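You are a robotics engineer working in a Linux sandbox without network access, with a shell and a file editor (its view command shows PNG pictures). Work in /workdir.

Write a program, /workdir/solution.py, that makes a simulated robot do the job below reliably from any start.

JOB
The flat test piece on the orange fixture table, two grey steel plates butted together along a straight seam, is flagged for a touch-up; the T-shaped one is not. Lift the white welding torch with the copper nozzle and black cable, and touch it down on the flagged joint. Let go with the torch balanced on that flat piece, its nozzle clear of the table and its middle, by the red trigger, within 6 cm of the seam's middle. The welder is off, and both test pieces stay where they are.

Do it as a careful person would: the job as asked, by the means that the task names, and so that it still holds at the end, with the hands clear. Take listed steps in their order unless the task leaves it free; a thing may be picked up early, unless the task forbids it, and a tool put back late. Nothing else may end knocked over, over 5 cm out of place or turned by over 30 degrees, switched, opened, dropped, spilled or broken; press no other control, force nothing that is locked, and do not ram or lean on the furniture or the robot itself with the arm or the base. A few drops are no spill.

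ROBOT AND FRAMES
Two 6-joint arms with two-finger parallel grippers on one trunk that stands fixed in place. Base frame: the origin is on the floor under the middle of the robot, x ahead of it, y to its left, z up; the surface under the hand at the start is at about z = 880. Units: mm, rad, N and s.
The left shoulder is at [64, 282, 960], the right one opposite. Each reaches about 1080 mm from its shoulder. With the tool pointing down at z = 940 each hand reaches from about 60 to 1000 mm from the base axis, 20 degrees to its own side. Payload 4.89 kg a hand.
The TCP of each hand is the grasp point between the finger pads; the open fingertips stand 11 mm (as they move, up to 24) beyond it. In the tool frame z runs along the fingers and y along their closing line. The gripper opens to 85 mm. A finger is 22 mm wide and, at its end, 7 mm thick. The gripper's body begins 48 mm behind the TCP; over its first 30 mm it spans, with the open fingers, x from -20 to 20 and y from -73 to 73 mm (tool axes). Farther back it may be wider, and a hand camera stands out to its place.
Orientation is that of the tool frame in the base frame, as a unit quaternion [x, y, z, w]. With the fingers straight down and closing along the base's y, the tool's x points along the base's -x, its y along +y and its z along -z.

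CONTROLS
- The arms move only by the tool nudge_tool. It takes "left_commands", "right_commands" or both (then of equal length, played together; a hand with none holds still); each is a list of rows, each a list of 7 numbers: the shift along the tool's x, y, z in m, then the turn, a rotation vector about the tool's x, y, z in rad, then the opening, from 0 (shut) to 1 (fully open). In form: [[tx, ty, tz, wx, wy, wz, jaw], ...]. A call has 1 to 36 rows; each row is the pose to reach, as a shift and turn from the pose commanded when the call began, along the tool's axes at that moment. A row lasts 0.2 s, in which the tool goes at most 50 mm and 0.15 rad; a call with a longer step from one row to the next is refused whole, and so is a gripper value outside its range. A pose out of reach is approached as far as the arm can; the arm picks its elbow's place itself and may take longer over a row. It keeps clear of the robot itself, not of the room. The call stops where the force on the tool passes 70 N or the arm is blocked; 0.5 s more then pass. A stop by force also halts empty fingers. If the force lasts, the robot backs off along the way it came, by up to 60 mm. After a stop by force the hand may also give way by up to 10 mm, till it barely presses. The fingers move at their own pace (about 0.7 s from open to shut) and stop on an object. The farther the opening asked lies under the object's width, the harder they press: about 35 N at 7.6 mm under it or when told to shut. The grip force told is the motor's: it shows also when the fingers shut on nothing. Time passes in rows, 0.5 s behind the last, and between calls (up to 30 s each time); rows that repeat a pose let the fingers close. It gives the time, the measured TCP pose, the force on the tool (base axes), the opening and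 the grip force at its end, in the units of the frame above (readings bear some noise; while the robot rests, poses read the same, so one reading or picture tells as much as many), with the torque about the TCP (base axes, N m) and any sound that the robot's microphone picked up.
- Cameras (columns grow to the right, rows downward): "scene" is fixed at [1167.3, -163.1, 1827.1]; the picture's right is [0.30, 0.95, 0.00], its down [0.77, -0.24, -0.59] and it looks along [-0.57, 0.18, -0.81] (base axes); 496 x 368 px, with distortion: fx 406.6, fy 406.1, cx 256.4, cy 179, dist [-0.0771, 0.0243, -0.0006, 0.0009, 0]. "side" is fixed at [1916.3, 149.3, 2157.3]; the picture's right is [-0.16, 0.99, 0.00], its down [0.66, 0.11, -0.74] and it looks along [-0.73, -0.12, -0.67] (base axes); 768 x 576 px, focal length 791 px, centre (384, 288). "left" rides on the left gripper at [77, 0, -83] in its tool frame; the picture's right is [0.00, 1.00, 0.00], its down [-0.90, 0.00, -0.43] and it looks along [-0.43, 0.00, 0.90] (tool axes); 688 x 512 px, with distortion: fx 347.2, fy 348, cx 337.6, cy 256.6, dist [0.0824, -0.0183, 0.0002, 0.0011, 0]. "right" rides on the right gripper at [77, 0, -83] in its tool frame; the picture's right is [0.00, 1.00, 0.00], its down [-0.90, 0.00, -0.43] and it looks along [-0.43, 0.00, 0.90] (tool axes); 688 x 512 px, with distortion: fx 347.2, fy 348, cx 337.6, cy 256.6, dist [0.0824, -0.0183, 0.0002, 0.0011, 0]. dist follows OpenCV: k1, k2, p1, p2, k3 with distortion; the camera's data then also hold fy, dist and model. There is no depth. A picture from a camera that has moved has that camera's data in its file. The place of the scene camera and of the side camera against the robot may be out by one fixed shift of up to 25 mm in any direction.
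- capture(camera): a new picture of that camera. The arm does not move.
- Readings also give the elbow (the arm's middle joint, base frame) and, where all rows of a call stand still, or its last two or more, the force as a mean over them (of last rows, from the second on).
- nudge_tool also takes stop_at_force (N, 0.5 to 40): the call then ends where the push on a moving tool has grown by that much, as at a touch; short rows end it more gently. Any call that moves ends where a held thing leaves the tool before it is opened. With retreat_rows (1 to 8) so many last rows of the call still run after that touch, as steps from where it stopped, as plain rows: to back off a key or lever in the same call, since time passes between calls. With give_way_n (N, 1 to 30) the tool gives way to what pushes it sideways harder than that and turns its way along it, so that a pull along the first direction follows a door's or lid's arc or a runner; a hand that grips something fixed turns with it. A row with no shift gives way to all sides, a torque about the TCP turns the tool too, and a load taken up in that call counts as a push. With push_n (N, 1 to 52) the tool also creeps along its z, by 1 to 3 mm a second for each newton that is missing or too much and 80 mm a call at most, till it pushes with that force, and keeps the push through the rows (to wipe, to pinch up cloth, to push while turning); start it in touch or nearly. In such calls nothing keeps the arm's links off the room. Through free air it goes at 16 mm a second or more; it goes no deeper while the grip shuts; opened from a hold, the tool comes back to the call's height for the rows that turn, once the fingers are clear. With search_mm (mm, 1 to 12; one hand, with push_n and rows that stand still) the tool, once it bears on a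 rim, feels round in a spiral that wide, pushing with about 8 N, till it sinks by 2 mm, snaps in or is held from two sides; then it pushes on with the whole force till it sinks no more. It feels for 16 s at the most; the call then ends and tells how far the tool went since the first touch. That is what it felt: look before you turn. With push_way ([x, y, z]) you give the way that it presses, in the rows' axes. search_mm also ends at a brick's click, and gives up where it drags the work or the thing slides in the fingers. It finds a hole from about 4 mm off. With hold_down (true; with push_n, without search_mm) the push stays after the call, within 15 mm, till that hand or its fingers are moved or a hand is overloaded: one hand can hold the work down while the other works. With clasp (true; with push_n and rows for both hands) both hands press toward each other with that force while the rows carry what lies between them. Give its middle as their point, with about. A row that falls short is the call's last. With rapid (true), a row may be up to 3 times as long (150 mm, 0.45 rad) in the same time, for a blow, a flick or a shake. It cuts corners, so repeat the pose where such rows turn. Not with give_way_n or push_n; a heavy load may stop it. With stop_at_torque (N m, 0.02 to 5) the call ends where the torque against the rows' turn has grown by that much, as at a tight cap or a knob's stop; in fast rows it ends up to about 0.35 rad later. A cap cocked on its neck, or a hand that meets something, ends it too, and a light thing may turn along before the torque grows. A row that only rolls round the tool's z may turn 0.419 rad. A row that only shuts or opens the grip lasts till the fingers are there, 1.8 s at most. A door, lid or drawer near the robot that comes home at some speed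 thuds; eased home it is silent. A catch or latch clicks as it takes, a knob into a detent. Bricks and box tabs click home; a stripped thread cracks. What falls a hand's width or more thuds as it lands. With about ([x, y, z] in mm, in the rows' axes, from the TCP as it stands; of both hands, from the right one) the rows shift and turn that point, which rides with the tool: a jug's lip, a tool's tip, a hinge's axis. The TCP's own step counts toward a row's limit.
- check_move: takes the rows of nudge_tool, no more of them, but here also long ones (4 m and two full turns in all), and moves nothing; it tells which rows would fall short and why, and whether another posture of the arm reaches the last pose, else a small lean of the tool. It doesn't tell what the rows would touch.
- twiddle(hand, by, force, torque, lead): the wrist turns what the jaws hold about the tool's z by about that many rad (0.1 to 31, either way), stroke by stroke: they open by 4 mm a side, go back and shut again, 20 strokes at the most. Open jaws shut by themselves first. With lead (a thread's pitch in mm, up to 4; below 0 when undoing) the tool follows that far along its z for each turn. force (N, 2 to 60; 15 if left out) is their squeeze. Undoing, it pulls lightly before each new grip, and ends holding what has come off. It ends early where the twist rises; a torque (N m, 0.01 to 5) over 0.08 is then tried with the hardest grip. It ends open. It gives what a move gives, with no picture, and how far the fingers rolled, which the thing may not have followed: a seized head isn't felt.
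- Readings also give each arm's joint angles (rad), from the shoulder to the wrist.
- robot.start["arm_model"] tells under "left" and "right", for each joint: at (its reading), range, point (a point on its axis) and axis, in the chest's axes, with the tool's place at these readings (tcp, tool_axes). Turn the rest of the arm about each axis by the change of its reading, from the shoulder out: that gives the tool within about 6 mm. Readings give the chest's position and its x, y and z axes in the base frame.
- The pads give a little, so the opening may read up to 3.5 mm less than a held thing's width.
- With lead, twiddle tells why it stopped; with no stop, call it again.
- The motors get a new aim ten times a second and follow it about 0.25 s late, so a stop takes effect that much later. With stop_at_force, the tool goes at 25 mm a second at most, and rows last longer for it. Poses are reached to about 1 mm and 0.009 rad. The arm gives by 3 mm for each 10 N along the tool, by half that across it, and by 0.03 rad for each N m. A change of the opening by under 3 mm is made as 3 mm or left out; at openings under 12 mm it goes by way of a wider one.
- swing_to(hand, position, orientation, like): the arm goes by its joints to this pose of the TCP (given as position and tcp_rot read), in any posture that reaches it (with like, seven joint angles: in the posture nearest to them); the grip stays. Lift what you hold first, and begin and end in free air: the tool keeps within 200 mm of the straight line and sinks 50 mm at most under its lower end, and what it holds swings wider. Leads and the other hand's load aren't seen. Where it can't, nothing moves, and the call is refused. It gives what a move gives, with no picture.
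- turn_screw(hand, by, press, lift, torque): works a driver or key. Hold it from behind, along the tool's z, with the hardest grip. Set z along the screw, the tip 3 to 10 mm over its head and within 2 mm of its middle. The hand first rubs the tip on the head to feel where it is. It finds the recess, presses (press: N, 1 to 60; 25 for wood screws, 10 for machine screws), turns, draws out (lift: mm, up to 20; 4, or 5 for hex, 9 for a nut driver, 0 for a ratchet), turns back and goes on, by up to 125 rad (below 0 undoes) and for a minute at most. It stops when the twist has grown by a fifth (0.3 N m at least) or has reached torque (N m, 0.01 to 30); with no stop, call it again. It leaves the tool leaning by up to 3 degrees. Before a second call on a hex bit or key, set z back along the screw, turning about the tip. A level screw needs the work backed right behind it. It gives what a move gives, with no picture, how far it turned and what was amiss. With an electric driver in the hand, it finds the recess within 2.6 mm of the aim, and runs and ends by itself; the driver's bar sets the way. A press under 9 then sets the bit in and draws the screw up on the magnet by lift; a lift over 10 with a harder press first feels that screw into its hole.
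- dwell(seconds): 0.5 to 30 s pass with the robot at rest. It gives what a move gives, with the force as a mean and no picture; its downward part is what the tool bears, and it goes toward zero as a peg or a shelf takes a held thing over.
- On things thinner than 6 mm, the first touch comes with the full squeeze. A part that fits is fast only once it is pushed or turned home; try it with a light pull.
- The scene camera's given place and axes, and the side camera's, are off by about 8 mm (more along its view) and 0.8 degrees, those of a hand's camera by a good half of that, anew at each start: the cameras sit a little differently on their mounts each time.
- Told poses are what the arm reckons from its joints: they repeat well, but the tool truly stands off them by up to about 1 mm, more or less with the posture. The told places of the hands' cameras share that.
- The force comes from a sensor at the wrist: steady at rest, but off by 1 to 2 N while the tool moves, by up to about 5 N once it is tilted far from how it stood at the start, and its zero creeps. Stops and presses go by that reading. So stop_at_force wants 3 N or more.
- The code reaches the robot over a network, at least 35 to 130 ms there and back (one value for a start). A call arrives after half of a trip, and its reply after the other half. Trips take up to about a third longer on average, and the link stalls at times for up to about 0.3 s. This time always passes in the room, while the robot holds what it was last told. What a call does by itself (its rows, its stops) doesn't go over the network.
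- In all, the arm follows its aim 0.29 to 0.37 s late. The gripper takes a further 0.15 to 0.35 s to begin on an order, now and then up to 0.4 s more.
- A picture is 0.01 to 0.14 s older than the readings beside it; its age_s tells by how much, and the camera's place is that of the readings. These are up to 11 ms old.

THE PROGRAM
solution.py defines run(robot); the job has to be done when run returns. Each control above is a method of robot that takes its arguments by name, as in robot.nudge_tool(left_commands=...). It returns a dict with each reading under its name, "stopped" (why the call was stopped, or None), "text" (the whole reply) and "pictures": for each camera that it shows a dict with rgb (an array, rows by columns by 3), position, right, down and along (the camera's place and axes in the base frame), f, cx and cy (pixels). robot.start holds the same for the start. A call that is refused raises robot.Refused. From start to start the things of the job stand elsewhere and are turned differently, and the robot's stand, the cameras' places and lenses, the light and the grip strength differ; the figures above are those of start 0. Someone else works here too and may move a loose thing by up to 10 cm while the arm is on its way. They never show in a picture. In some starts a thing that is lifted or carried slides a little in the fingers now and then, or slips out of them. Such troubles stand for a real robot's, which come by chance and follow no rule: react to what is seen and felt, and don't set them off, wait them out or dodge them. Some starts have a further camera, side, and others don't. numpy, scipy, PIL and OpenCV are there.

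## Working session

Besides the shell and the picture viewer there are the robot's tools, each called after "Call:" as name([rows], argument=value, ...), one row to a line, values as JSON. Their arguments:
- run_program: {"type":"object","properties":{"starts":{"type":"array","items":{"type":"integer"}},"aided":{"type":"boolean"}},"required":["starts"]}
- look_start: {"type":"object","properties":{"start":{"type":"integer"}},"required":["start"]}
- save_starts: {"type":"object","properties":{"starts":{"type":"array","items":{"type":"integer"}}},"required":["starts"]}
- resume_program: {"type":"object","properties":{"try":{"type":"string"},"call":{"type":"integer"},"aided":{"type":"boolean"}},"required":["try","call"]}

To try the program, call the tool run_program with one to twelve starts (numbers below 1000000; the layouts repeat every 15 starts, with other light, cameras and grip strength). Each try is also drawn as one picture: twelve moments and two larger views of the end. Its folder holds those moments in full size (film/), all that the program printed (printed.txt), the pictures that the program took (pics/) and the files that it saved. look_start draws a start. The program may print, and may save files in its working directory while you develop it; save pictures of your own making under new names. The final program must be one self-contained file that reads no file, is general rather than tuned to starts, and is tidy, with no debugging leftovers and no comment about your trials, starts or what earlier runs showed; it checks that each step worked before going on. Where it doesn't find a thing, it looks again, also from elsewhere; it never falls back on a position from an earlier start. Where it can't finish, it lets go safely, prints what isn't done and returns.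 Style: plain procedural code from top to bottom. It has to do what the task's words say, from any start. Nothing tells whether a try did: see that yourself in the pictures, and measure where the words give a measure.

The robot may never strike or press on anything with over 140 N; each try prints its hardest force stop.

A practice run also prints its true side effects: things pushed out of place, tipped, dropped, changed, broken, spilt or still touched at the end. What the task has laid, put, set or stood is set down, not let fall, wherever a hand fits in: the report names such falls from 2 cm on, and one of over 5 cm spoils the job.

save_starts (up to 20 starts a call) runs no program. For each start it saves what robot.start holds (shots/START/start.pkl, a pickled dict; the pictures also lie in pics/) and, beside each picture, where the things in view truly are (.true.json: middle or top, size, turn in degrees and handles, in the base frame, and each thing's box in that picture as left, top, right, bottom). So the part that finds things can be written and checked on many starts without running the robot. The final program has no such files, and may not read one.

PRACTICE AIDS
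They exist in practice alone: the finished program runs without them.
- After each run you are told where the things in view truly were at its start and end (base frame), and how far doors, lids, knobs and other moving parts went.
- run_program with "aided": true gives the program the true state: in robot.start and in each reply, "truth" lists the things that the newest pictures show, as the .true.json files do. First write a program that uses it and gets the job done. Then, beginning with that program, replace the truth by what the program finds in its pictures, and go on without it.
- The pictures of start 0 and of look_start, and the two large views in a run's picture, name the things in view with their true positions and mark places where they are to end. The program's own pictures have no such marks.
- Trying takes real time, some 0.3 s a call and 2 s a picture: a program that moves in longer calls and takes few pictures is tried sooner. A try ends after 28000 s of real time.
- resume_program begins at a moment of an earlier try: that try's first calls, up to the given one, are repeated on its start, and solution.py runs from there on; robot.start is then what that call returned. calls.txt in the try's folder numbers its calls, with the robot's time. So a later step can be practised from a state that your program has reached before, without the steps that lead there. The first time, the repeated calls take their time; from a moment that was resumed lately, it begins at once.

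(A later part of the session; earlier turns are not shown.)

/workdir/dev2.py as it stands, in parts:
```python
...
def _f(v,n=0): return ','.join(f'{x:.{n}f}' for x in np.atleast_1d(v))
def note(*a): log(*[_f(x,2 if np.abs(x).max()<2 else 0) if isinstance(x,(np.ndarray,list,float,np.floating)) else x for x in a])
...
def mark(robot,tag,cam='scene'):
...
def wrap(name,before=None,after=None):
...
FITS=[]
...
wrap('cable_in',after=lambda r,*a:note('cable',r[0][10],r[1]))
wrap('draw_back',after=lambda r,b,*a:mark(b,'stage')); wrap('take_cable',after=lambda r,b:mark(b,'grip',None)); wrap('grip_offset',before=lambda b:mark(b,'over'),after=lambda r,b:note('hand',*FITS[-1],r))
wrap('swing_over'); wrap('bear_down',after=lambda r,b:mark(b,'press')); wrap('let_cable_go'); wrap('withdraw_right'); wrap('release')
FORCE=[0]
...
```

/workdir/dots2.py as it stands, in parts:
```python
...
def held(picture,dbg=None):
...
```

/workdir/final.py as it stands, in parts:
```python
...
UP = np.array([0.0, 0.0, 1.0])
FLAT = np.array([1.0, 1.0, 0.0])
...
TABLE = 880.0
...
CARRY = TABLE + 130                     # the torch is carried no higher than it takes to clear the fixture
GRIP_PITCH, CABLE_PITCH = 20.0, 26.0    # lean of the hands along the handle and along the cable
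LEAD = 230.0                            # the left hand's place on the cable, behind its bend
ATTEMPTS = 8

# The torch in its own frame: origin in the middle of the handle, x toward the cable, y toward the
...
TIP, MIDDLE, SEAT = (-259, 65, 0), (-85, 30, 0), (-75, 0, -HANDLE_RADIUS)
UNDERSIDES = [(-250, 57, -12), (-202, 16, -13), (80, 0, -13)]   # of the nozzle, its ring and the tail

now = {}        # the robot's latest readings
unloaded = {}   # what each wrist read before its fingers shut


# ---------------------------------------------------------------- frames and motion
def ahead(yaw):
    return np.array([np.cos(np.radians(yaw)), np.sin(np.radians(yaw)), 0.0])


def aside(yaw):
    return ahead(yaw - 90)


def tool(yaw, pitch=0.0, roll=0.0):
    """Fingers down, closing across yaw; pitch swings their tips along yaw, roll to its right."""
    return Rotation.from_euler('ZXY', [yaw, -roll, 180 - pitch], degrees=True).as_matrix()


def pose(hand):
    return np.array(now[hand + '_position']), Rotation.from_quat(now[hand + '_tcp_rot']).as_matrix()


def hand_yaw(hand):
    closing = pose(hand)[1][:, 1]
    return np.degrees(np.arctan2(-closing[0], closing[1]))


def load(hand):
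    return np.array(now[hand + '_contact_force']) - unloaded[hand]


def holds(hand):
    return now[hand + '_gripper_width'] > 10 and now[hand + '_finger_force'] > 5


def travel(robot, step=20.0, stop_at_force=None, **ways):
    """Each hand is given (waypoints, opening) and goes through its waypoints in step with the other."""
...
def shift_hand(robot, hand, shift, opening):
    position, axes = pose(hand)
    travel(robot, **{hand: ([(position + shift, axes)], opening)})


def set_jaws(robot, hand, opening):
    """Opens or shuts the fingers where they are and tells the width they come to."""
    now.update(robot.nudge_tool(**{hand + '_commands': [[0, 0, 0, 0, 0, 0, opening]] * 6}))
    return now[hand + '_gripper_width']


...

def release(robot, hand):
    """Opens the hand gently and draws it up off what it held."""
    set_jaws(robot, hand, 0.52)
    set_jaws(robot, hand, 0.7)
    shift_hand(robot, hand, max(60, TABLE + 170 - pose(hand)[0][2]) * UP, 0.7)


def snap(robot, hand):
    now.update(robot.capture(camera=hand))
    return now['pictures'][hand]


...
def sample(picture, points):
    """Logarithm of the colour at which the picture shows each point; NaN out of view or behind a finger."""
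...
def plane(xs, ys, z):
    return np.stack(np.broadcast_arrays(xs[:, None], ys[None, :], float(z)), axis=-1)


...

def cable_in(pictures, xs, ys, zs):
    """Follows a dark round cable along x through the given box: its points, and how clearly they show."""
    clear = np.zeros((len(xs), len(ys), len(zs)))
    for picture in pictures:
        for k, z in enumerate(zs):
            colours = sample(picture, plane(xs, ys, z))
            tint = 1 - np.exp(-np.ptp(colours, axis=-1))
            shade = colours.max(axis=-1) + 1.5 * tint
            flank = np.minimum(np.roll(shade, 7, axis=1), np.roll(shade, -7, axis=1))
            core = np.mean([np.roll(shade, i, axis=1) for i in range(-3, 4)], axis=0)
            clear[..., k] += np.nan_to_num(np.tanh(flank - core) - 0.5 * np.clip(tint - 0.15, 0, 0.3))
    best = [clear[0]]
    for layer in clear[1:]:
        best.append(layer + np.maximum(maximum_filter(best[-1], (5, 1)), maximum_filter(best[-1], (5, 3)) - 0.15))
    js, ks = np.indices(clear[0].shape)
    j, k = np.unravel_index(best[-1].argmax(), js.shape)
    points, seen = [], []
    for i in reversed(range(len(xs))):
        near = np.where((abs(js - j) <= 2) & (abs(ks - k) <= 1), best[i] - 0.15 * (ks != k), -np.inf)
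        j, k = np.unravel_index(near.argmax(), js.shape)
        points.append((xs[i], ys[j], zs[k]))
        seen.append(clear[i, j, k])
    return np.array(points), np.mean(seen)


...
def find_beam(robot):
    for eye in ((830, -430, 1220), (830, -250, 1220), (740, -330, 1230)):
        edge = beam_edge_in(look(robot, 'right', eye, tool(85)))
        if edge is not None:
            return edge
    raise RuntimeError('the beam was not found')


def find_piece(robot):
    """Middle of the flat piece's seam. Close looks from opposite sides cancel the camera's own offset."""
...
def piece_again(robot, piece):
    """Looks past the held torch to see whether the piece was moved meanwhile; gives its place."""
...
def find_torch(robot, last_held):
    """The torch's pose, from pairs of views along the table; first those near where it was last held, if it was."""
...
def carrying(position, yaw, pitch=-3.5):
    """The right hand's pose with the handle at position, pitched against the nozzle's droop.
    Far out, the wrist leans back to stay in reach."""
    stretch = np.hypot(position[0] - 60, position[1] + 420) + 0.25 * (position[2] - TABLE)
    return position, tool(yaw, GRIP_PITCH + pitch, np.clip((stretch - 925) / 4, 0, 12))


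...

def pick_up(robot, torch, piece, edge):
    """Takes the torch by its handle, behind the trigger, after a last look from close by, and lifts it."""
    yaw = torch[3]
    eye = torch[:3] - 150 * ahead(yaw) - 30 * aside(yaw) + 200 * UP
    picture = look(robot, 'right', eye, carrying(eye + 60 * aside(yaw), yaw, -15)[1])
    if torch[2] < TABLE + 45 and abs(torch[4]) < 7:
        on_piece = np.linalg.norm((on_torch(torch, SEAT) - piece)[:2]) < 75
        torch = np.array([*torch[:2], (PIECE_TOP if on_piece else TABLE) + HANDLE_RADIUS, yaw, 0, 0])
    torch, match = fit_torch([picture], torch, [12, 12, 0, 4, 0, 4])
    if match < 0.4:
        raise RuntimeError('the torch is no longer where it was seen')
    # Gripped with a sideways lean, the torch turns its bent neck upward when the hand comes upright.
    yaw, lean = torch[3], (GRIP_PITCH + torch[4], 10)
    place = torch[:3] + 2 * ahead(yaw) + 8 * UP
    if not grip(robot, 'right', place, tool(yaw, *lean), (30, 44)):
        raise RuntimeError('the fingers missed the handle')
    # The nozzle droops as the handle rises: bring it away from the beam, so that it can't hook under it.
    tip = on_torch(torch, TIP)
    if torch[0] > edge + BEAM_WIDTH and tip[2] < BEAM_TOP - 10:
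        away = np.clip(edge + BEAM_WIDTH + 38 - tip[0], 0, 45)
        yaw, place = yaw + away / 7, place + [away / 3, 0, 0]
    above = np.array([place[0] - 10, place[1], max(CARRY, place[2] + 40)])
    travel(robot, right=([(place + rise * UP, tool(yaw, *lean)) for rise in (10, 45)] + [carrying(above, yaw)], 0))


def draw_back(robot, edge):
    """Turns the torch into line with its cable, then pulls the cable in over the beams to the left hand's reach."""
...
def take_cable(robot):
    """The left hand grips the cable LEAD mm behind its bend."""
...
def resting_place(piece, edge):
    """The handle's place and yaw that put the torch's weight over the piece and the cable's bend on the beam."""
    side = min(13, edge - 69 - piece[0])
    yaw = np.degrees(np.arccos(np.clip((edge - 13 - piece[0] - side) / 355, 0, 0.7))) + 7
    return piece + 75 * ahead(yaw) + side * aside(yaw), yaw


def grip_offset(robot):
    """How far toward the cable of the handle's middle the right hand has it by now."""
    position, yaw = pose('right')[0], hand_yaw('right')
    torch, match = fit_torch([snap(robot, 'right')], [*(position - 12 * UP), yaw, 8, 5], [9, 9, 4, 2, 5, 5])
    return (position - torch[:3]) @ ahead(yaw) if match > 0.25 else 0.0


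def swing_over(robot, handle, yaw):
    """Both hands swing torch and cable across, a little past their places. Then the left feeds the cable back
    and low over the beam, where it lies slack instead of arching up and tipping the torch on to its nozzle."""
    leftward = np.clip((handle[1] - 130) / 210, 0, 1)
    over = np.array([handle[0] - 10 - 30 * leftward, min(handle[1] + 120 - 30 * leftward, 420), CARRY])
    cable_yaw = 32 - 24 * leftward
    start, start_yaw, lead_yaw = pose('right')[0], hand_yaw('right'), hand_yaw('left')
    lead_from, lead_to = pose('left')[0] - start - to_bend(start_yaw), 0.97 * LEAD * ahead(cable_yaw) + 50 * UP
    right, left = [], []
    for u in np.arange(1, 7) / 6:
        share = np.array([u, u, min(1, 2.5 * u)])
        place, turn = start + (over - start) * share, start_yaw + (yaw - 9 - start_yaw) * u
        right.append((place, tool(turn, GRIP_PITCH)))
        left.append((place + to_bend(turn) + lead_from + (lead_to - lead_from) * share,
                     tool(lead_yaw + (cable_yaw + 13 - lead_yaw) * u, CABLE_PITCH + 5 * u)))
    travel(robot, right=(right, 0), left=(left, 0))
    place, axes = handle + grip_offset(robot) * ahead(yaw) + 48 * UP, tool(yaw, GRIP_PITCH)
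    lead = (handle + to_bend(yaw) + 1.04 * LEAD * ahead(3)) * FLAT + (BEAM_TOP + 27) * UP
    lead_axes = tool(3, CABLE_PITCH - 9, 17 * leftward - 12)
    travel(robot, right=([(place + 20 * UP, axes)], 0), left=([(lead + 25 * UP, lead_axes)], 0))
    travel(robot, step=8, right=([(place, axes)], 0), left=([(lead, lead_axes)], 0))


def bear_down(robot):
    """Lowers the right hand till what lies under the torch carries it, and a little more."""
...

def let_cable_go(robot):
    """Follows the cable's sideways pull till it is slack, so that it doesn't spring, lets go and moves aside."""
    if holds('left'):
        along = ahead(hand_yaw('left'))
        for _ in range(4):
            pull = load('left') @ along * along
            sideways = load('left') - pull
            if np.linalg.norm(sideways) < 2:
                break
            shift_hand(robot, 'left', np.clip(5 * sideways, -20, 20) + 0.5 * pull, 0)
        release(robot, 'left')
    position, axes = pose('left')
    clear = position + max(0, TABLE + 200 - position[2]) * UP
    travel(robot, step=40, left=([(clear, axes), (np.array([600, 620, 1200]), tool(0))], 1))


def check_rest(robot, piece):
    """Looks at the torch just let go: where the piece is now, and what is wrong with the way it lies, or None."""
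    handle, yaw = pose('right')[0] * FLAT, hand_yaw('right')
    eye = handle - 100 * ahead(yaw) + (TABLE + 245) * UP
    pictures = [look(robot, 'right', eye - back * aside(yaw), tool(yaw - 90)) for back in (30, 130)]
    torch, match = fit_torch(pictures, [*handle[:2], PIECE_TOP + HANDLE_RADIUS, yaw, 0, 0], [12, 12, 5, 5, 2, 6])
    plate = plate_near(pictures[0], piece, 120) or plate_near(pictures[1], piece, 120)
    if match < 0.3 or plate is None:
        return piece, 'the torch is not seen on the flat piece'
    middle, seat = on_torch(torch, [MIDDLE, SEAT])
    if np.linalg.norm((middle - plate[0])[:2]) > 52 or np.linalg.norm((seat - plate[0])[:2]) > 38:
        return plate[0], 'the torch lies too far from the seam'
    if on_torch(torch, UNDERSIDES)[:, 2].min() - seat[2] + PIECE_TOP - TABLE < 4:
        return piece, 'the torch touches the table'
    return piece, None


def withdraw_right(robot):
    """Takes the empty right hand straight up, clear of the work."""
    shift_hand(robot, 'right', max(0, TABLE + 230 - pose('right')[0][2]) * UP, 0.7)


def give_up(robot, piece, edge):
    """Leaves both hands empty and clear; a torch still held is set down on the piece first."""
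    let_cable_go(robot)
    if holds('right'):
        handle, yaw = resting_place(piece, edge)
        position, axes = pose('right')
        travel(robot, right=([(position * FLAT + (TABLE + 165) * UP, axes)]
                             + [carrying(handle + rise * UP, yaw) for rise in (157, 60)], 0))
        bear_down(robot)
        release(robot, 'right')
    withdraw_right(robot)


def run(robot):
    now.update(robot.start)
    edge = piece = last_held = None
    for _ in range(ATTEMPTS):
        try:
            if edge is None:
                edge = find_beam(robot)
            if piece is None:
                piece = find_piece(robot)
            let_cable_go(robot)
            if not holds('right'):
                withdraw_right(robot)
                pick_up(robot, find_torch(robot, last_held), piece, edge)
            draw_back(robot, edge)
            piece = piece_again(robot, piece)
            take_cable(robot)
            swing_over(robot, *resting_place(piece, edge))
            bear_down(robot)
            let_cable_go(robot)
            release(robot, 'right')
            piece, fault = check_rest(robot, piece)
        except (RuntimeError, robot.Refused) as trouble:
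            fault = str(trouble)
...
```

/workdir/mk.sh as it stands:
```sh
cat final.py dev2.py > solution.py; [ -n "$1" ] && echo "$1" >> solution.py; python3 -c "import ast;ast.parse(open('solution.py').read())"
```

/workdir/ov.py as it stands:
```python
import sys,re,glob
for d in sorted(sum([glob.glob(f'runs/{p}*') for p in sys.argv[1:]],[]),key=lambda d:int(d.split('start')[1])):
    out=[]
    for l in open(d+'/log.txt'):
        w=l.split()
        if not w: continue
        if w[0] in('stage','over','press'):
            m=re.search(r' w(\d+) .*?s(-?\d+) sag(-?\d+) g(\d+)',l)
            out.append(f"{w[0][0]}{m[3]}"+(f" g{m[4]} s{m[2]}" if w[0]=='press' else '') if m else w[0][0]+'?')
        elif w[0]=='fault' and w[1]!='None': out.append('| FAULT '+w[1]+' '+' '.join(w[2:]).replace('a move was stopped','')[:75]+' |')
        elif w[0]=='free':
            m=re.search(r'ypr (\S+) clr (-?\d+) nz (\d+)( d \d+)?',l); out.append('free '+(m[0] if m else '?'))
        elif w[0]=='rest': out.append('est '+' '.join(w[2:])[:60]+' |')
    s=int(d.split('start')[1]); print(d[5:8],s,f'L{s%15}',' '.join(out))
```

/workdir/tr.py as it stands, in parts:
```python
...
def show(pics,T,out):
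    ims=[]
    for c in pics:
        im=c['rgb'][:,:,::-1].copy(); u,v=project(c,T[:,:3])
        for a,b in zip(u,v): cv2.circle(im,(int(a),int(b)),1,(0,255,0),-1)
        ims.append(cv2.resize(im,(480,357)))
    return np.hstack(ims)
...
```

```bash
cd /workdir; cp final.py final_v2.py; python3 - <<'EOF'
s=open('final.py').read()
def rep(a,b):
    global s
    assert s.count(a)==1,(s.count(a),a)
    s=s.replace(a,b)
def between(a,b,new):
    global s
    i=s.index(a); j=s.index(b,i) if b else len(s)
    s=s[:i]+new+s[j:]
rep("ATTEMPTS = 8\n","MAX_SLIDE = 8.5                         # a handle that has slid farther toward the fingertips is taken anew\nATTEMPTS, FORCE_STOPS = 14, 3\n")
rep("""# of the nozzle, its ring and the tail
""","""# of the nozzle, its ring and the tail
SCREWS, SCREW_WIDTH = np.array([(-63.0, 0, 15), (33.0, 0, 15)]), 5.8
""")
rep("""now = {}        # the robot's latest readings
unloaded = {}   # what each wrist read before its fingers shut
""","""now = {}                                                # the robot's latest readings
unloaded = {'left': np.zeros(3), 'right': np.zeros(3)}  # what each wrist read before its fingers shut
gripped_at = np.zeros(2)                                # the right hand's place on the handle as it was gripped
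""")
between("def release(robot, hand):","def snap(",'''def release(robot, hand):
    """Opens the hand gently and draws it up off what it held."""
    set_jaws(robot, hand, 0.52)
    set_jaws(robot, hand, 0.7)
    shift_hand(robot, hand, max(60, TABLE + 170 - pose(hand)[0][2]) * UP, 0.7)


''')
rep('''def cable_in(pictures, xs, ys, zs):''','''def screw_in(picture, patch):
    """The points of a patch with 0.2 mm spacing that a dark screw head covers; none where no head shows."""
    light = np.exp(np.nan_to_num(sample(picture, patch)[..., 1]))
    soft = cv2.blur(light, (11, 11))
    ring = np.min([np.roll(soft, (28 * ahead(a)[:2]).round().astype(int), (0, 1)) for a in range(0, 360, 30)], axis=0)
    spot = np.pad((ring - soft)[28:-28, 28:-28], 28)
    peak = np.unravel_index(spot.argmax(), spot.shape)
    blobs = cv2.connectedComponents((light < soft[peak] + spot[peak] / 2).astype('u1'))[1]
    return patch[(blobs == blobs[peak]) & (spot[peak] > 30)]


def cable_in(pictures, xs, ys, zs):''')
rep('''def pick_up(robot, torch, piece, edge):''','''def place_on_handle(robot):
    """How far toward the cable and above the axis the right hand has the handle; NaN where its screws don't show.
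    The camera's own offset is in this, so only changes count."""
    picture = snap(robot, 'right')
    position, axes = pose('right')
    axes = axes @ tool(0, GRIP_PITCH - 8).T
    patches = [screw - 14 * UP + plane(np.arange(-span, span, 0.2), np.arange(-18, 18, 0.2), 0)
               for screw, span in zip(SCREWS, (28, 55))]
    heads = [screw_in(picture, position + patch @ axes.T) for patch in patches]
    if not all(100 < len(head) < 3000 for head in heads):
        return np.full(2, np.nan)
    # The front head's width gives its distance; the rear one lies on its line of sight, a known way behind it.
    front, sight = (head.mean(axis=0) - picture['position'] for head in heads)
    front, sight = front * SCREW_WIDTH / (4 * np.std(heads[0] @ axes[:, 1])), sight / np.linalg.norm(sight)
    apart = np.linalg.norm(SCREWS[1] - SCREWS[0])
    rear = sight * (front @ sight + np.sqrt(apart ** 2 - front @ front + (front @ sight) ** 2))
    along, hand = (rear - front) / apart, position - picture['position'] - front
    return SCREWS[0, ::2] + [hand @ along, hand @ np.cross(along, axes[:, 1])]


def slide(robot):
    """How far the right hand's place on the handle has moved, toward the cable and upward, since it was gripped."""
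    return np.nan_to_num(place_on_handle(robot) - gripped_at)


def pick_up(robot, torch, piece, edge):''')
rep('''        raise RuntimeError('the fingers missed the handle')
''','''        raise RuntimeError('the fingers missed the handle')
    gripped_at[:] = place_on_handle(robot)
''')
between("def grip_offset(robot):","def swing_over(","")
rep("handle + grip_offset(robot) * ahead(yaw) + 48 * UP","handle + (2 + np.clip(slide(robot)[0], -20, 20)) * ahead(yaw) + 48 * UP")
between("def let_cable_go(robot):","def check_rest(",'''def set_aside(robot, edge):
    """Lays the torch across the nearer beam, where it can be taken anew, and lets go."""
    position, axes = pose('right')
    place = np.array([edge + 75, 40, CARRY + 15])
    travel(robot, right=([(position * FLAT + place[2] * UP, axes), carrying(place, 33)], 0))
    bear_down(robot)
    release(robot, 'right')


def let_cable_go(robot):
    """Follows the cable's sideways pull till it is slack, so that it doesn't spring, lets go and moves aside."""
    if holds('left'):
        along = ahead(hand_yaw('left'))
        for _ in range(4):
            pull = load('left') @ along * along
            sideways = load('left') - pull
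            if np.linalg.norm(sideways) < 2:
                break
            shift_hand(robot, 'left', np.clip(5 * sideways, -20, 20) + 0.5 * pull, 0)
        set_jaws(robot, 'left', 0.52)
    position, axes = pose('left')
    if position[2] < TABLE + 230:
        set_jaws(robot, 'left', 1)
        # The cable can catch behind a finger pad: while its weight is felt, go back and come out beside it.
        for side in (0, -20, 20, -40, 40):
            beside = position + side * axes[:, 1]
            travel(robot, left=([(beside, axes), (beside - 110 * axes[:, 2], axes)], 1))
            if load('left')[2] > -3:
                break
            travel(robot, left=([(beside, axes)], 1))
        else:
            raise RuntimeError('the cable hangs on the left hand')
    travel(robot, step=40, left=([(np.array([600, 620, 1200]), tool(0))], 1))


''')
between("def withdraw_right(robot):",None,'''def withdraw_right(robot):
    """Takes the empty right hand up and, to stay in reach, a little back."""
    position, axes = pose('right')
    rise = max(0, TABLE + 230 - position[2])
    travel(robot, right=([(position + rise / 3 * UP, axes), (position + [-rise / 2, 0, rise], axes)], 0.7))


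def run(robot):
    now.update(robot.start)
    edge = piece = last_held = None
    faults = []
    while len(faults) < ATTEMPTS and sum('force' in fault for fault in faults) < FORCE_STOPS:
        try:
            if edge is None:
                edge = find_beam(robot)
            if piece is None:
                piece = find_piece(robot)
            let_cable_go(robot)
            if not holds('right'):
                withdraw_right(robot)
                pick_up(robot, find_torch(robot, last_held), piece, edge)
            draw_back(robot, edge)
            if slide(robot)[1] > MAX_SLIDE:
                set_aside(robot, edge)
                raise RuntimeError('the torch slid in the fingers')
            piece = piece_again(robot, piece)
            take_cable(robot)
            swing_over(robot, *resting_place(piece, edge))
            bear_down(robot)
            let_cable_go(robot)
            release(robot, 'right')
            piece, fault = check_rest(robot, piece)
            if fault is None:
                withdraw_right(robot)
                return
        except (RuntimeError, robot.Refused) as trouble:
            fault = str(trouble)
        faults.append(fault)
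        last_held = pose('right')[0]
    print('Not done: the torch is not resting on the flat piece as asked, since', faults[-1])
    try:
        let_cable_go(robot)
        if holds('right'):
            set_aside(robot, edge)
        withdraw_right(robot)
    except (RuntimeError, robot.Refused) as trouble:
        print('Not done: the hands are not clear, since', trouble)
''')
open('final.py','w').write(s)
d=open('dev2.py').read()
d=d.replace("wrap('grip_offset',before=lambda b:mark(b,'over'),after=lambda r,b:note('hand',*FITS[-1],r))","wrap('slide',before=lambda b:holds('left') and mark(b,'over'),after=_slide); wrap('place_on_handle',after=lambda r,b:note('seat',_f(r,1))); wrap('set_aside',after=lambda r,b,*a:mark(b,'aside'))")
d=d.replace("FITS=[]\n","FITS=[]; FSL=[0]\ndef _slide(r,b):\n    note('slide',_f(r,1))\n    if FSL[0]>0: FSL[0]-=1; r[1]=20\n")
d=d.replace("wrap('let_cable_go');","wrap('let_cable_go',before=lambda b:N0.append(b.n),after=lambda r,b:b.n-N0[-1]>1 and note('letgo',N0[-1],[ ] if 0 else ' '.join(f\"{e['r']['left_position'][2]:.0f}/{e['r']['left_gripper_width']:.0f}/{e['r']['left_contact_force'][2]:.1f}\" for e in REC[N0[-1]:])));")
d=d.replace("FITS=[];","FITS=[]; N0=[];")
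open('dev2.py','w').write(d)
o=open('ov.py').read()
o=o.replace("        elif w[0]=='fault'","        elif w[0]=='slide': out.append('('+w[1]+')')\n        elif w[0]=='aside': out.append('| ASIDE '+' '.join(w[3:])[:70]+' |')\n        elif w[0]=='letgo': out.append('LG['+' '.join(x for x in w[2:-1] if '/8' in x)+']')\n        elif w[0]=='fault'")
open('ov.py','w').write(o)
EOF
awk 'length>120' final.py; sh mk.sh; tail -18 dev2.py | cut -c1-250
```

```text
    globals()[name]=f
FITS=[]; N0=[]; FSL=[0]
def _slide(r,b):
    note('slide',_f(r,1))
    if FSL[0]>0: FSL[0]-=1; r[1]=20
wrap('fit_torch',after=lambda r,*a:FITS.append(r))
wrap('find_beam',after=lambda r,*a:note('edge',r)); wrap('find_piece',after=lambda r,*a:note('found',r)); wrap('piece_again',after=lambda r,*a:note('again',r))
wrap('torch_in',after=lambda r,*a:note('torch',*r)); wrap('find_torch'); wrap('pick_up',after=lambda r,*a:note('close',*FITS[-1]))
wrap('cable_in',after=lambda r,*a:note('cable',r[0][10],r[1]))
wrap('draw_back',after=lambda r,b,*a:mark(b,'stage')); wrap('take_cable',after=lambda r,b:mark(b,'grip',None)); wrap('slide',before=lambda b:holds('left') and mark(b,'over'),after=_slide); wrap('place_on_handle',after=lambda r,b:note('seat',_f(r,1)))
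wrap('swing_over'); wrap('bear_down',after=lambda r,b:mark(b,'press')); wrap('let_cable_go',before=lambda b:N0.append(b.n),after=lambda r,b:b.n-N0[-1]>1 and note('letgo',N0[-1],[ ] if 0 else ' '.join(f"{e['r']['left_position'][2]:.0f}/{e['r']['left_g
FORCE=[0]
def _rest(r,*a):
    t,m=FITS[-1]; note('rest',t,m,'clr',on_torch(t,UNDERSIDES)[:,2]-on_torch(t,SEAT)[2]+8,r[1])
    if FORCE[0]>0: FORCE[0]-=1; return r[0],'forced'
wrap('check_rest',before=lambda b,*a:mark(b,'free'),after=_rest)
_run=run
def run(robot): _run(Spy(robot))
```

Call:
run_program(starts=[124,104,50,121], aided=true)

```text
start 124: the program ran to its end; ended at 126 s after 63 calls; force stops 0; side effects: none; picture: runs/047_start124/film.png
truly, at the start (base frame, mm): welding torch middle [819.0, -263.0, 896.0], turned -50.0 degrees; butt joint test piece middle [398.0, -45.0, 884.0], turned -132.0 degrees; toggle clamp arm middle [580.0, -485.0, 1013.0], turned to -0.1 degrees (shut -3.0, open 78.0); steel beam workpiece middle [672.0, 165.0, 925.0], turned -90.0 degrees; clamp piston rod middle [490.0, -485.0, 968.0], slid to -0.1 (shut -4.0, open 50.0); T-joint test piece middle [445.0, 340.0, 902.0], turned -90.0 degrees; welding torch nozzle middle [784.0, -403.0, 896.0], turned -50.0 degrees; side pusher pad middle [757.0, -85.0, 930.0], slid to 1.0 (shut -22.0, open 3.0); welding torch trigger middle [830.0, -225.0, 896.0], slid to -0.0 (shut 0.0, open 4.0); clamp piston rod middle [840.0, -485.0, 968.0], slid to -0.1 (shut -4.0, open 50.0); side pusher pad middle [757.0, -565.0, 930.0], slid to 1.0 (shut -22.0, open 3.0); side pusher pad middle [757.0, 375.0, 930.0], slid to 1.0 (shut -22.0, open 3.0); clamp valve lever middle [259.0, -356.0, 848.0], turned to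 50.0 degrees (shut -50.0, open 50.0); side pusher valve lever middle [259.0, -201.0, 848.0], turned to 50.0 degrees (shut -50.0, open 50.0); toggle clamp arm middle [930.0, -485.0, 1013.0], turned to -0.1 degrees (shut -3.0, open 78.0); end pusher valve lever middle [259.0, -549.0, 848.0], turned to -50.0 degrees (shut -50.0, open 50.0)
truly, at the end (base frame, mm): welding torch middle [383.0, -33.0, 903.0], turned -71.0 degrees; butt joint test piece middle [398.0, -45.0, 884.0], turned -132.0 degrees; welding torch trigger middle [406.0, -1.0, 906.0], slid to -0.0 (shut 0.0, open 4.0); toggle clamp arm middle [581.0, 745.0, 1013.0], turned to -0.1 degrees (shut -3.0, open 78.0); welding torch nozzle middle [299.0, -150.0, 895.0], turned -71.0 degrees; clamp piston rod middle [490.0, 745.0, 968.0], slid to -0.1 (shut -4.0, open 50.0); side pusher valve lever middle [259.0, -201.0, 848.0], turned to 50.0 degrees (shut -50.0, open 50.0); side pusher pad middle [757.0, 820.0, 930.0], slid to 1.0 (shut -22.0, open 3.0); clamp valve lever middle [259.0, -356.0, 848.0], turned to 50.0 degrees (shut -50.0, open 50.0); steel beam workpiece middle [672.0, 165.0, 925.0], turned -90.0 degrees; T-joint test piece middle [445.0, 340.0, 902.0], turned -90.0 degrees
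truly, parts that move: toggle clamp arm turns from -3 (shut) to 78 (open) degrees: -0.1 at the start, -0.1 to -0.1 on the way, -0.1 at the end; clamp piston rod slides from -4 (shut) to 50 (open) mm: -0.1 at the start, -0.1 to -0.1 on the way, -0.1 at the end; side pusher pad slides from -22 (shut) to 3 (open) mm: 1 at the start, 0.9 to 1 on the way, 1 at the end; welding torch trigger slides from 0 (shut) to 4 (open) mm: -0 at the start, -0 to -0 on the way, -0 at the end; clamp valve lever turns from -50 (shut) to 50 (open) degrees: 50 at the start, 50 to 50 on the way, 50 at the end; side pusher valve lever turns from -50 (shut) to 50 (open) degrees: 50 at the start, 50 to 50 on the way, 50 at the end; toggle clamp arm turns from -3 (shut) to 78 (open) degrees: -0.1 at the start, -0.1 to -0.1 on the way, -0.1 at the end; end pusher valve lever turns from -50 (shut) to 50 (open) degrees: -50 at the start, -50 to -50 on the way, -50 at the end

start 104: the program ran to its end; ended at 126 s after 65 calls; force stops 0; side effects: none; picture: runs/047_start104/film.png
truly, at the start (base frame, mm): welding torch middle [869.0, -214.0, 896.0], turned -50.0 degrees; butt joint test piece middle [481.0, 28.0, 884.0], turned 21.0 degrees; toggle clamp arm middle [630.0, -435.0, 1013.0], turned to -0.1 degrees (shut -3.0, open 78.0); clamp piston rod middle [540.0, -435.0, 968.0], slid to -0.1 (shut -4.0, open 50.0); steel beam workpiece middle [722.0, 215.0, 925.0], turned -90.0 degrees; welding torch nozzle middle [834.0, -353.0, 896.0], turned -50.0 degrees; side pusher pad middle [807.0, -35.0, 930.0], slid to 1.0 (shut -22.0, open 3.0); T-joint test piece middle [495.0, 390.0, 902.0], turned -90.0 degrees; welding torch trigger middle [880.0, -175.0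, 896.0], slid to -0.0 (shut 0.0, open 4.0); clamp valve lever middle [309.0, -306.0, 848.0], turned to 50.0 degrees (shut -50.0, open 50.0); clamp piston rod middle [890.0, -435.0, 968.0], slid to -0.1 (shut -4.0, open 50.0); side pusher pad middle [807.0, -515.0, 930.0], slid to 1.0 (shut -22.0, open 3.0); side pusher valve lever middle [309.0, -151.0, 848.0], turned to 50.0 degrees (shut -50.0, open 50.0)
truly, at the end (base frame, mm): welding torch middle [464.0, 36.0, 904.0], turned -63.0 degrees; butt joint test piece middle [481.0, 28.0, 884.0], turned 20.0 degrees; welding torch trigger middle [483.0, 71.0, 905.0], slid to -0.0 (shut 0.0, open 4.0); welding torch nozzle middle [397.0, -91.0, 903.0], turned -64.0 degrees; toggle clamp arm middle [631.0, 795.0, 1013.0], turned to -0.1 degrees (shut -3.0, open 78.0); clamp piston rod middle [540.0, 795.0, 968.0], slid to -0.1 (shut -4.0, open 50.0); side pusher valve lever middle [309.0, -151.0, 848.0], turned to 50.0 degrees (shut -50.0, open 50.0); side pusher pad middle [807.0, 425.0, 930.0], slid to 1.0 (shut -22.0, open 3.0); steel beam workpiece middle [722.0, 215.0, 925.0], turned -90.0 degrees; T-joint test piece middle [495.0, 390.0, 902.0], turned -90.0 degrees; clamp valve lever middle [309.0, -306.0, 848.0], turned to 50.0 degrees (shut -50.0, open 50.0); side pusher pad middle [807.0, -35.0, 930.0], slid to 1.0 (shut -22.0, open 3.0)
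truly, parts that move: toggle clamp arm turns from -3 (shut) to 78 (open) degrees: -0.1 at the start, -0.1 to -0.1 on the way, -0.1 at the end; clamp piston rod slides from -4 (shut) to 50 (open) mm: -0.1 at the start, -0.1 to -0.1 on the way, -0.1 at the end; side pusher pad slides from -22 (shut) to 3 (open) mm: 1 at the start, 0.9 to 1 on the way, 1 at the end; welding torch trigger slides from 0 (shut) to 4 (open) mm: -0 at the start, -0 to -0 on the way, -0 at the end; clamp valve lever turns from -50 (shut) to 50 (open) degrees: 50 at the start, 50 to 50 on the way, 50 at the end; side pusher valve lever turns from -50 (shut) to 50 (open) degrees: 50 at the start, 50 to 50 on the way, 50 at the end; toggle clamp arm turns from -3 (shut) to 78 (open) degrees: -0.1 at the start, -0.1 to -0.1 on the way, -0.1 at the end; toggle clamp arm turns from -3 (shut) to 78 (open) degrees: -0.1 at the start, -0.1 to -0.1 on the way, -0.1 at the end

start 50: the program ran to its end; ended at 568 s after 313 calls; force stops 0; side effects: none; picture: runs/047_start50/film.png
truly, at the start (base frame, mm): welding torch middle [869.0, -214.0, 896.0], turned -50.0 degrees; butt joint test piece middle [550.0, 171.0, 884.0], turned -162.0 degrees; steel beam workpiece middle [722.0, 215.0, 925.0], turned -90.0 degrees; T-joint test piece middle [495.0, 390.0, 902.0], turned -90.0 degrees; toggle clamp arm middle [630.0, -435.0, 1013.0], turned to -0.1 degrees (shut -3.0, open 78.0); clamp piston rod middle [540.0, -435.0, 968.0], slid to -0.1 (shut -4.0, open 50.0); side pusher valve lever middle [309.0, -151.0, 848.0], turned to 50.0 degrees (shut -50.0, open 50.0); side pusher pad middle [807.0, -35.0, 930.0], slid to 1.0 (shut -22.0, open 3.0); side pusher pad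 middle [807.0, 425.0, 930.0], slid to 1.0 (shut -22.0, open 3.0); clamp valve lever middle [309.0, -306.0, 848.0], turned to 50.0 degrees (shut -50.0, open 50.0); welding torch nozzle middle [834.0, -353.0, 896.0], turned -50.0 degrees; welding torch trigger middle [880.0, -175.0, 896.0], slid to -0.0 (shut 0.0, open 4.0)
truly, at the end (base frame, mm): welding torch middle [531.0, 164.0, 903.0], turned -49.0 degrees; butt joint test piece middle [550.0, 170.0, 884.0], turned -163.0 degrees; welding torch trigger middle [541.0, 202.0, 905.0], slid to -0.0 (shut 0.0, open 4.0); welding torch nozzle middle [498.0, 24.0, 898.0], turned -48.0 degrees; toggle clamp arm middle [631.0, 795.0, 1013.0], turned to -0.1 degrees (shut -3.0, open 78.0); steel beam workpiece middle [722.0, 215.0, 925.0], turned -90.0 degrees; clamp piston rod middle [540.0, 795.0, 968.0], slid to -0.1 (shut -4.0, open 50.0); T-joint test piece middle [495.0, 390.0, 902.0], turned -90.0 degrees; side pusher pad middle [807.0, 425.0, 930.0], slid to 1.0 (shut -22.0, open 3.0); clamp piston rod middle [890.0, 795.0, 968.0], slid to -0.1 (shut -4.0, open 50.0); side pusher pad middle [807.0, 870.0, 930.0], slid to 1.0 (shut -22.0, open 3.0); side pusher pad middle [807.0, -35.0, 930.0], slid to 1.0 (shut -22.0, open 3.0); side pusher valve lever middle [309.0, -151.0, 848.0], turned to 50.0 degrees (shut -50.0, open 50.0)
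truly, parts that move: toggle clamp arm turns from -3 (shut) to 78 (open) degrees: -0.1 at the start, -0.1 to -0.1 on the way, -0.1 at the end; clamp piston rod slides from -4 (shut) to 50 (open) mm: -0.1 at the start, -0.1 to -0.1 on the way, -0.1 at the end; side pusher valve lever turns from -50 (shut) to 50 (open) degrees: 50 at the start, 50 to 50 on the way, 50 at the end; side pusher pad slides from -22 (shut) to 3 (open) mm: 1 at the start, 0.8 to 1 on the way, 1 at the end; clamp valve lever turns from -50 (shut) to 50 (open) degrees: 50 at the start, 50 to 50 on the way, 50 at the end; welding torch trigger slides from 0 (shut) to 4 (open) mm: -0 at the start, -0 to -0 on the way, -0 at the end; toggle clamp arm turns from -3 (shut) to 78 (open) degrees: -0.1 at the start, -0.1 to -0.1 on the way, -0.1 at the end; toggle clamp arm turns from -3 (shut) to 78 (open) degrees: -0.1 at the start, -0.1 to -0.1 on the way, -0.1 at the end

start 121: the program ran to its end; ended at 117 s after 59 calls; force stops 0; side effects: none; picture: runs/047_start121/film.png
truly, at the start (base frame, mm): welding torch middle [819.0, -163.0, 896.0], turned -50.0 degrees; butt joint test piece middle [501.0, 199.0, 884.0], turned -34.0 degrees; toggle clamp arm middle [581.0, -385.0, 1013.0], turned to -0.1 degrees (shut -3.0, open 78.0); clamp piston rod middle [490.0, -385.0, 968.0], slid to -0.1 (shut -4.0, open 50.0); steel beam workpiece middle [672.0, 265.0, 925.0], turned -90.0 degrees; side pusher pad middle [757.0, 15.0, 930.0], slid to 1.0 (shut -22.0, open 3.0); welding torch nozzle middle [784.0, -303.0, 896.0], turned -50.0 degrees; welding torch trigger middle [830.0, -125.0, 896.0], slid to -0.0 (shut 0.0, open 4.0); clamp piston rod middle [840.0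, -385.0, 968.0], slid to -0.1 (shut -4.0, open 50.0); side pusher pad middle [757.0, -465.0, 930.0], slid to 1.0 (shut -22.0, open 3.0); T-joint test piece middle [445.0, 440.0, 902.0], turned -90.0 degrees; toggle clamp arm middle [931.0, -385.0, 1013.0], turned to -0.1 degrees (shut -3.0, open 78.0); side pusher valve lever middle [259.0, -101.0, 848.0], turned to 50.0 degrees (shut -50.0, open 50.0); clamp valve lever middle [259.0, -256.0, 848.0], turned to 50.0 degrees (shut -50.0, open 50.0); side pusher pad middle [757.0, 475.0, 930.0], slid to 1.0 (shut -22.0, open 3.0)
truly, at the end (base frame, mm): welding torch middle [569.0, 32.0, 969.0], turned -97.0 degrees; butt joint test piece middle [501.0, 199.0, 884.0], turned -34.0 degrees; welding torch trigger middle [605.0, 50.0, 968.0], slid to -0.0 (shut 0.0, open 4.0); welding torch nozzle middle [442.0, -37.0, 969.0], turned -97.0 degrees; side pusher pad middle [757.0, 15.0, 930.0], slid to 1.0 (shut -22.0, open 3.0); steel beam workpiece middle [672.0, 265.0, 925.0], turned -90.0 degrees; toggle clamp arm middle [581.0, 845.0, 1013.0], turned to -0.1 degrees (shut -3.0, open 78.0); clamp piston rod middle [490.0, 845.0, 968.0], slid to -0.1 (shut -4.0, open 50.0); side pusher pad middle [757.0, 475.0, 930.0], slid to 1.0 (shut -22.0, open 3.0); T-joint test piece middle [445.0, 440.0, 902.0], turned -90.0 degrees; side pusher valve lever middle [259.0, -101.0, 848.0], turned to 50.0 degrees (shut -50.0, open 50.0)
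truly, parts that move: toggle clamp arm turns from -3 (shut) to 78 (open) degrees: -0.1 at the start, -0.1 to -0.1 on the way, -0.1 at the end; clamp piston rod slides from -4 (shut) to 50 (open) mm: -0.1 at the start, -0.1 to -0.1 on the way, -0.1 at the end; side pusher pad slides from -22 (shut) to 3 (open) mm: 1 at the start, 0.9 to 1 on the way, 1 at the end; welding torch trigger slides from 0 (shut) to 4 (open) mm: -0 at the start, -0 to -0 on the way, -0 at the end; toggle clamp arm turns from -3 (shut) to 78 (open) degrees: -0.1 at the start, -0.1 to -0.1 on the way, -0.1 at the end; side pusher valve lever turns from -50 (shut) to 50 (open) degrees: 50 at the start, 50 to 50 on the way, 50 at the end; clamp valve lever turns from -50 (shut) to 50 (open) degrees: 50 at the start, 50 to 50 on the way, 50 at the end; end pusher pad slides from -22 (shut) to 3 (open) mm: 0.8 at the start, 0.8 to 0.8 on the way, 0.8 at the end
Not done: the torch is not resting on the flat piece as asked, since a move was stopped in row 4 (right hand): the force on the tool changed by as much as was asked; the commanded pose now lies on the row's line, as far along as the tool got
```

```bash
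cd /workdir; python3 ov.py 047; echo; cat runs/047_start121/log.txt; echo; cut -c1-170 runs/047_start50/log.txt | grep -v -e ^again -e ^cable -e ^grip -e ^seat
```

```text
047 50 L5 LG[1095/85/-1.1 1205/85/-0.4] | FAULT pick_up  in row 7 (right hand): the held thing left the tool 903,-128,1002 602,619, | s22 (-6.9,13.8) | FAULT set_aside  in row 21 (right hand): the held thing left the too 731,42,1024 600,620,12 | | FAULT draw_back  in row 12 (right hand): the held thing left the too 625,24,1011 600,620,12 | | FAULT draw_back  in row 12 (right hand): the held thing left the too 606,26,1010 600,620,12 | s21 (-4.2,12.0) p26 g23 s-4 | ASIDE T 735,50,966 ypr 34.2,-2.3,2.9 clr 89 nz 977 | | FAULT pick_up  in row 6 (right hand): the force on the tool change 737,56,971 600,620,120 | s12 (-1.7,11.2) p16 g22 s2 | ASIDE T 730,46,965 ypr 33.5,-3.0,1.7 clr 90 nz 978 | | FAULT draw_back  in row 11 (right hand): the held thing left the too 636,25,1010 600,620,12 | s17 (-1.0,6.9) o20 (2.3,9.5) p11 g23 s0 LG[994/85/-1.4 1101/85/-0.8] free ypr 80.2,0.3,-6.9 clr 8 nz 900 d 23 est 0.70 clr 3,11,7 the torch touches the table | s21 (-4.2,16.8) | FAULT set_aside  in row 21 (right hand): the held thing left the too 734,29,1025 600,620,12 | | FAULT pick_up  in row 6 (right hand): the held thing left the tool 728,42,1010 600,620,12 | | FAULT pick_up  in row 6 (right hand): the held thing left the tool 731,49,1010 600,620,12 | s7 (2.1,3.0) o8 (3.3,4.7) p9 g23 s5 LG[1004/85/-0.4 1108/85/-0.4] free ypr 80.8,2.1,-1.1 clr 7 nz 898 d 23 est 0.71 clr 6,10,11 None |
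047 104 L14 LG[1095/85/0.3 1205/85/0.0] s16 (3.1,3.1) o18 (7.1,5.6) p15 g24 s2 LG[1012/85/0.5 1118/85/0.2] free ypr 66.5,0.5,0.0 clr 13 nz 903 d 23 est 0.69 clr 10,12,10 None |
047 121 L1 LG[1095/85/-0.3 1205/85/-0.1] s21 (1.0,12.6) | FAULT set_aside  in row 19 (right hand): the held thing left the too 684,37,1024 601,619,11 | | FAULT pick_up  in row 5 (right hand): the force on the tool change 657,58,973 600,620,120 | | FAULT pick_up  in row 5 (right hand): the force on the tool change 658,57,973 600,620,120 | | FAULT pick_up  in row 4 (right hand): the force on the tool change 657,59,972 600,620,120 |
047 124 L4 LG[1095/85/-0.5 1205/85/-0.8] s13 (1.1,1.7) o15 (4.2,3.8) p13 g28 s1 LG[974/85/1.3 1077/85/-1.2] free ypr 58.8,3.3,0.0 clr 4 nz 895 d 23 est 0.64 clr 4,8,13 None |

edge 616
found 498,200,888
letgo 8 1095/85/-0.3 1205/85/-0.1 1199/85/0.0
torch 860,-84,882,81,-1,0 0.59
seat -3.5,20.5
close 861,-84,896,80,0,22 0.72
stage  c24 t52 R 364,38,991 w37 F 6.5,1.6,-11.4 T 366,39,969 ypr 29.4,10.5,15.0 clr 48 nz 938 s2 sag21 g21
seat -2.5,33.0
slide 1.0,12.6
fault set_aside a move was stopped in row 19 (right hand): the held thing left the too 684,37,1024 601,619,1199
torch 653,56,952,34,-2,-0 0.57
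fault pick_up a move was stopped in row 5 (right hand): the force on the tool change 657,58,973 600,620,1200
torch 652,56,952,34,-2,-1 0.58
fault pick_up a move was stopped in row 5 (right hand): the force on the tool change 658,57,973 600,620,1200
torch 653,56,952,34,-2,-1 0.57
fault pick_up a move was stopped in row 4 (right hand): the force on the tool change 657,59,972 600,620,1200

edge 659
found 550,171,888
letgo 8 1095/85/-1.1 1205/85/-0.4 1201/85/-0.5
torch 909,-131,888,80,-1,-7 0.67
fault pick_up a move was stopped in row 7 (right hand): the held thing left the tool 903,-128,1002 602,619,1201
torch 888,-120,891,74,1,-2 0.61
close 890,-122,897,73,0,20 0.72
stage  c37 t74 R 408,38,992 w36 F 11.2,0.8,-10.4 T 414,42,970 ypr 28.5,5.4,13.9 clr 70 nz 958 s-5 sag22 g23
slide -6.9,13.8
fault set_aside a move was stopped in row 21 (right hand): the held thing left the too 731,42,1024 600,620,1200
torch 722,52,960,35,-3,-6 0.62
close 727,53,960,35,-3,-22 0.65
fault draw_back a move was stopped in row 12 (right hand): the held thing left the too 625,24,1011 600,620,1200
torch 666,66,945,78,-4,7 0.22
torch 710,37,960,37,-1,7 0.72
close 715,37,960,36,-1,16 0.66
fault draw_back a move was stopped in row 12 (right hand): the held thing left the too 606,26,1010 600,620,1200
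torch 681,35,962,34,-3,11 0.41
close 688,36,962,31,-3,18 0.66
stage  c86 t166 R 408,38,989 w37 F 10.0,0.3,-10.8 T 412,40,967 ypr 28.0,6.9,13.9 clr 60 nz 949 s-2 sag21 g23
slide -4.2,12.0
press  c98 t182 R 732,47,993 w36 F 2.5,1.1,15.9 T 735,48,966 ypr 34.3,-2.7,10.3 clr 98 nz 984 s-4 sag26 g23
aside  c102 t190 T 735,50,966 ypr 34.2,-2.3,2.9 clr 89 nz 977
torch 731,54,960,35,-2,-5 0.63
fault pick_up a move was stopped in row 6 (right hand): the force on the tool change 737,56,971 600,620,1200
torch 731,53,960,35,-2,-3 0.63
close 735,55,960,35,-2,-23 0.64
stage  c127 t237 R 409,38,989 w37 F 11.3,0.6,-10.3 T 408,36,976 ypr 27.9,7.1,12.1 clr 67 nz 956 s4 sag12 g23
slide -1.7,11.2
press  c140 t255 R 732,46,982 w36 F 2.7,1.6,11.4 T 730,44,966 ypr 33.8,-3.2,10.4 clr 100 nz 986 s2 sag16 g22
aside  c144 t263 T 730,46,965 ypr 33.5,-3.0,1.7 clr 90 nz 978
torch 726,50,960,34,-3,2 0.63
close 731,51,960,34,-3,18 0.65
fault draw_back a move was stopped in row 11 (right hand): the held thing left the too 636,25,1010 600,620,1200
torch 733,-73,925,13,-12,27 0.22
torch 696,29,959,33,-1,8 0.72
close 703,28,959,32,-1,9 0.64
stage  c177 t323 R 409,39,990 w36 F 10.5,0.3,-11.0 T 408,38,972 ypr 28.0,7.1,12.1 clr 63 nz 952 s4 sag17 g22
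slide -1.0,6.9
over   c190 t349 R 546,348,1010 w36 F 0.4,0.2,-10.4 L 904,731,1059 w24 F 8.9,-9.3,-3.6 T 546,347,989 ypr 74.3,14.8,10.4 clr 45 nz 938 s6 sag20 g22
slide 2.3,9.5
press  c203 t366 R 572,249,913 w37 F -3.3,5.1,18.2 L 906,587,977 w23 F 5.4,-2.3,4.0 T 573,248,902 ypr 82.3,-5.2,-2.3 clr 32 nz 921 s0 sag11 g23 d 25
letgo 204 996/23/0.4 995/45/0.5 994/85/-1.4 1101/85/-0.8 1201/85/-0.6
free   c212 t386 T 574,246,906 ypr 80.2,0.3,-6.9 clr 8 nz 900 d 23
rest 577,249,896,80,-2,-15 0.70 clr 3,11,7 the torch touches the table
torch 568,249,901,81,0,-8 0.72
close 569,250,905,81,0,16 0.74
stage  c231 t420 R 408,60,991 w36 F 2.2,2.4,-10.2 T 410,61,969 ypr 31.5,9.7,10.9 clr 47 nz 938 s1 sag21 g22
slide -4.2,16.8
fault set_aside a move was stopped in row 21 (right hand): the held thing left the too 734,29,1025 600,620,1200
torch 731,40,958,35,-3,6 0.70
fault pick_up a move was stopped in row 6 (right hand): the held thing left the tool 728,42,1010 600,620,1200
torch 733,46,961,34,-2,4 0.67
fault pick_up a move was stopped in row 6 (right hand): the held thing left the tool 731,49,1010 600,620,1200
torch 734,52,961,34,-2,-7 0.63
close 738,53,961,33,-2,-22 0.65
stage  c274 t498 R 410,40,989 w36 F 10.8,0.8,-10.1 T 405,37,981 ypr 27.5,6.6,11.0 clr 73 nz 962 s6 sag7 g23
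slide 2.1,3.0
over   c287 t524 R 546,348,1011 w36 F 0.5,-0.2,-10.3 L 903,731,1059 w25 F 10.1,-9.1,-4.1 T 545,342,1001 ypr 73.9,11.1,9.8 clr 72 nz 964 s7 sag8 g22
slide 3.3,4.7
press  c297 t537 R 572,250,914 w36 F -2.5,2.3,9.0 L 907,588,977 w24 F 8.4,-1.7,3.7 T 573,244,905 ypr 83.7,-0.5,8.6 clr 26 nz 913 s5 sag9 g23 d 26
letgo 298 996/23/1.4 1004/22/0.4 1004/45/-0.2 1004/85/-0.4 1108/85/-0.4 1200/85/0.0
free   c307 t559 T 574,243,907 ypr 80.8,2.1,-1.1 clr 7 nz 898 d 23
rest 577,246,897,81,-0,-7 0.71 clr 6,10,11 None
```

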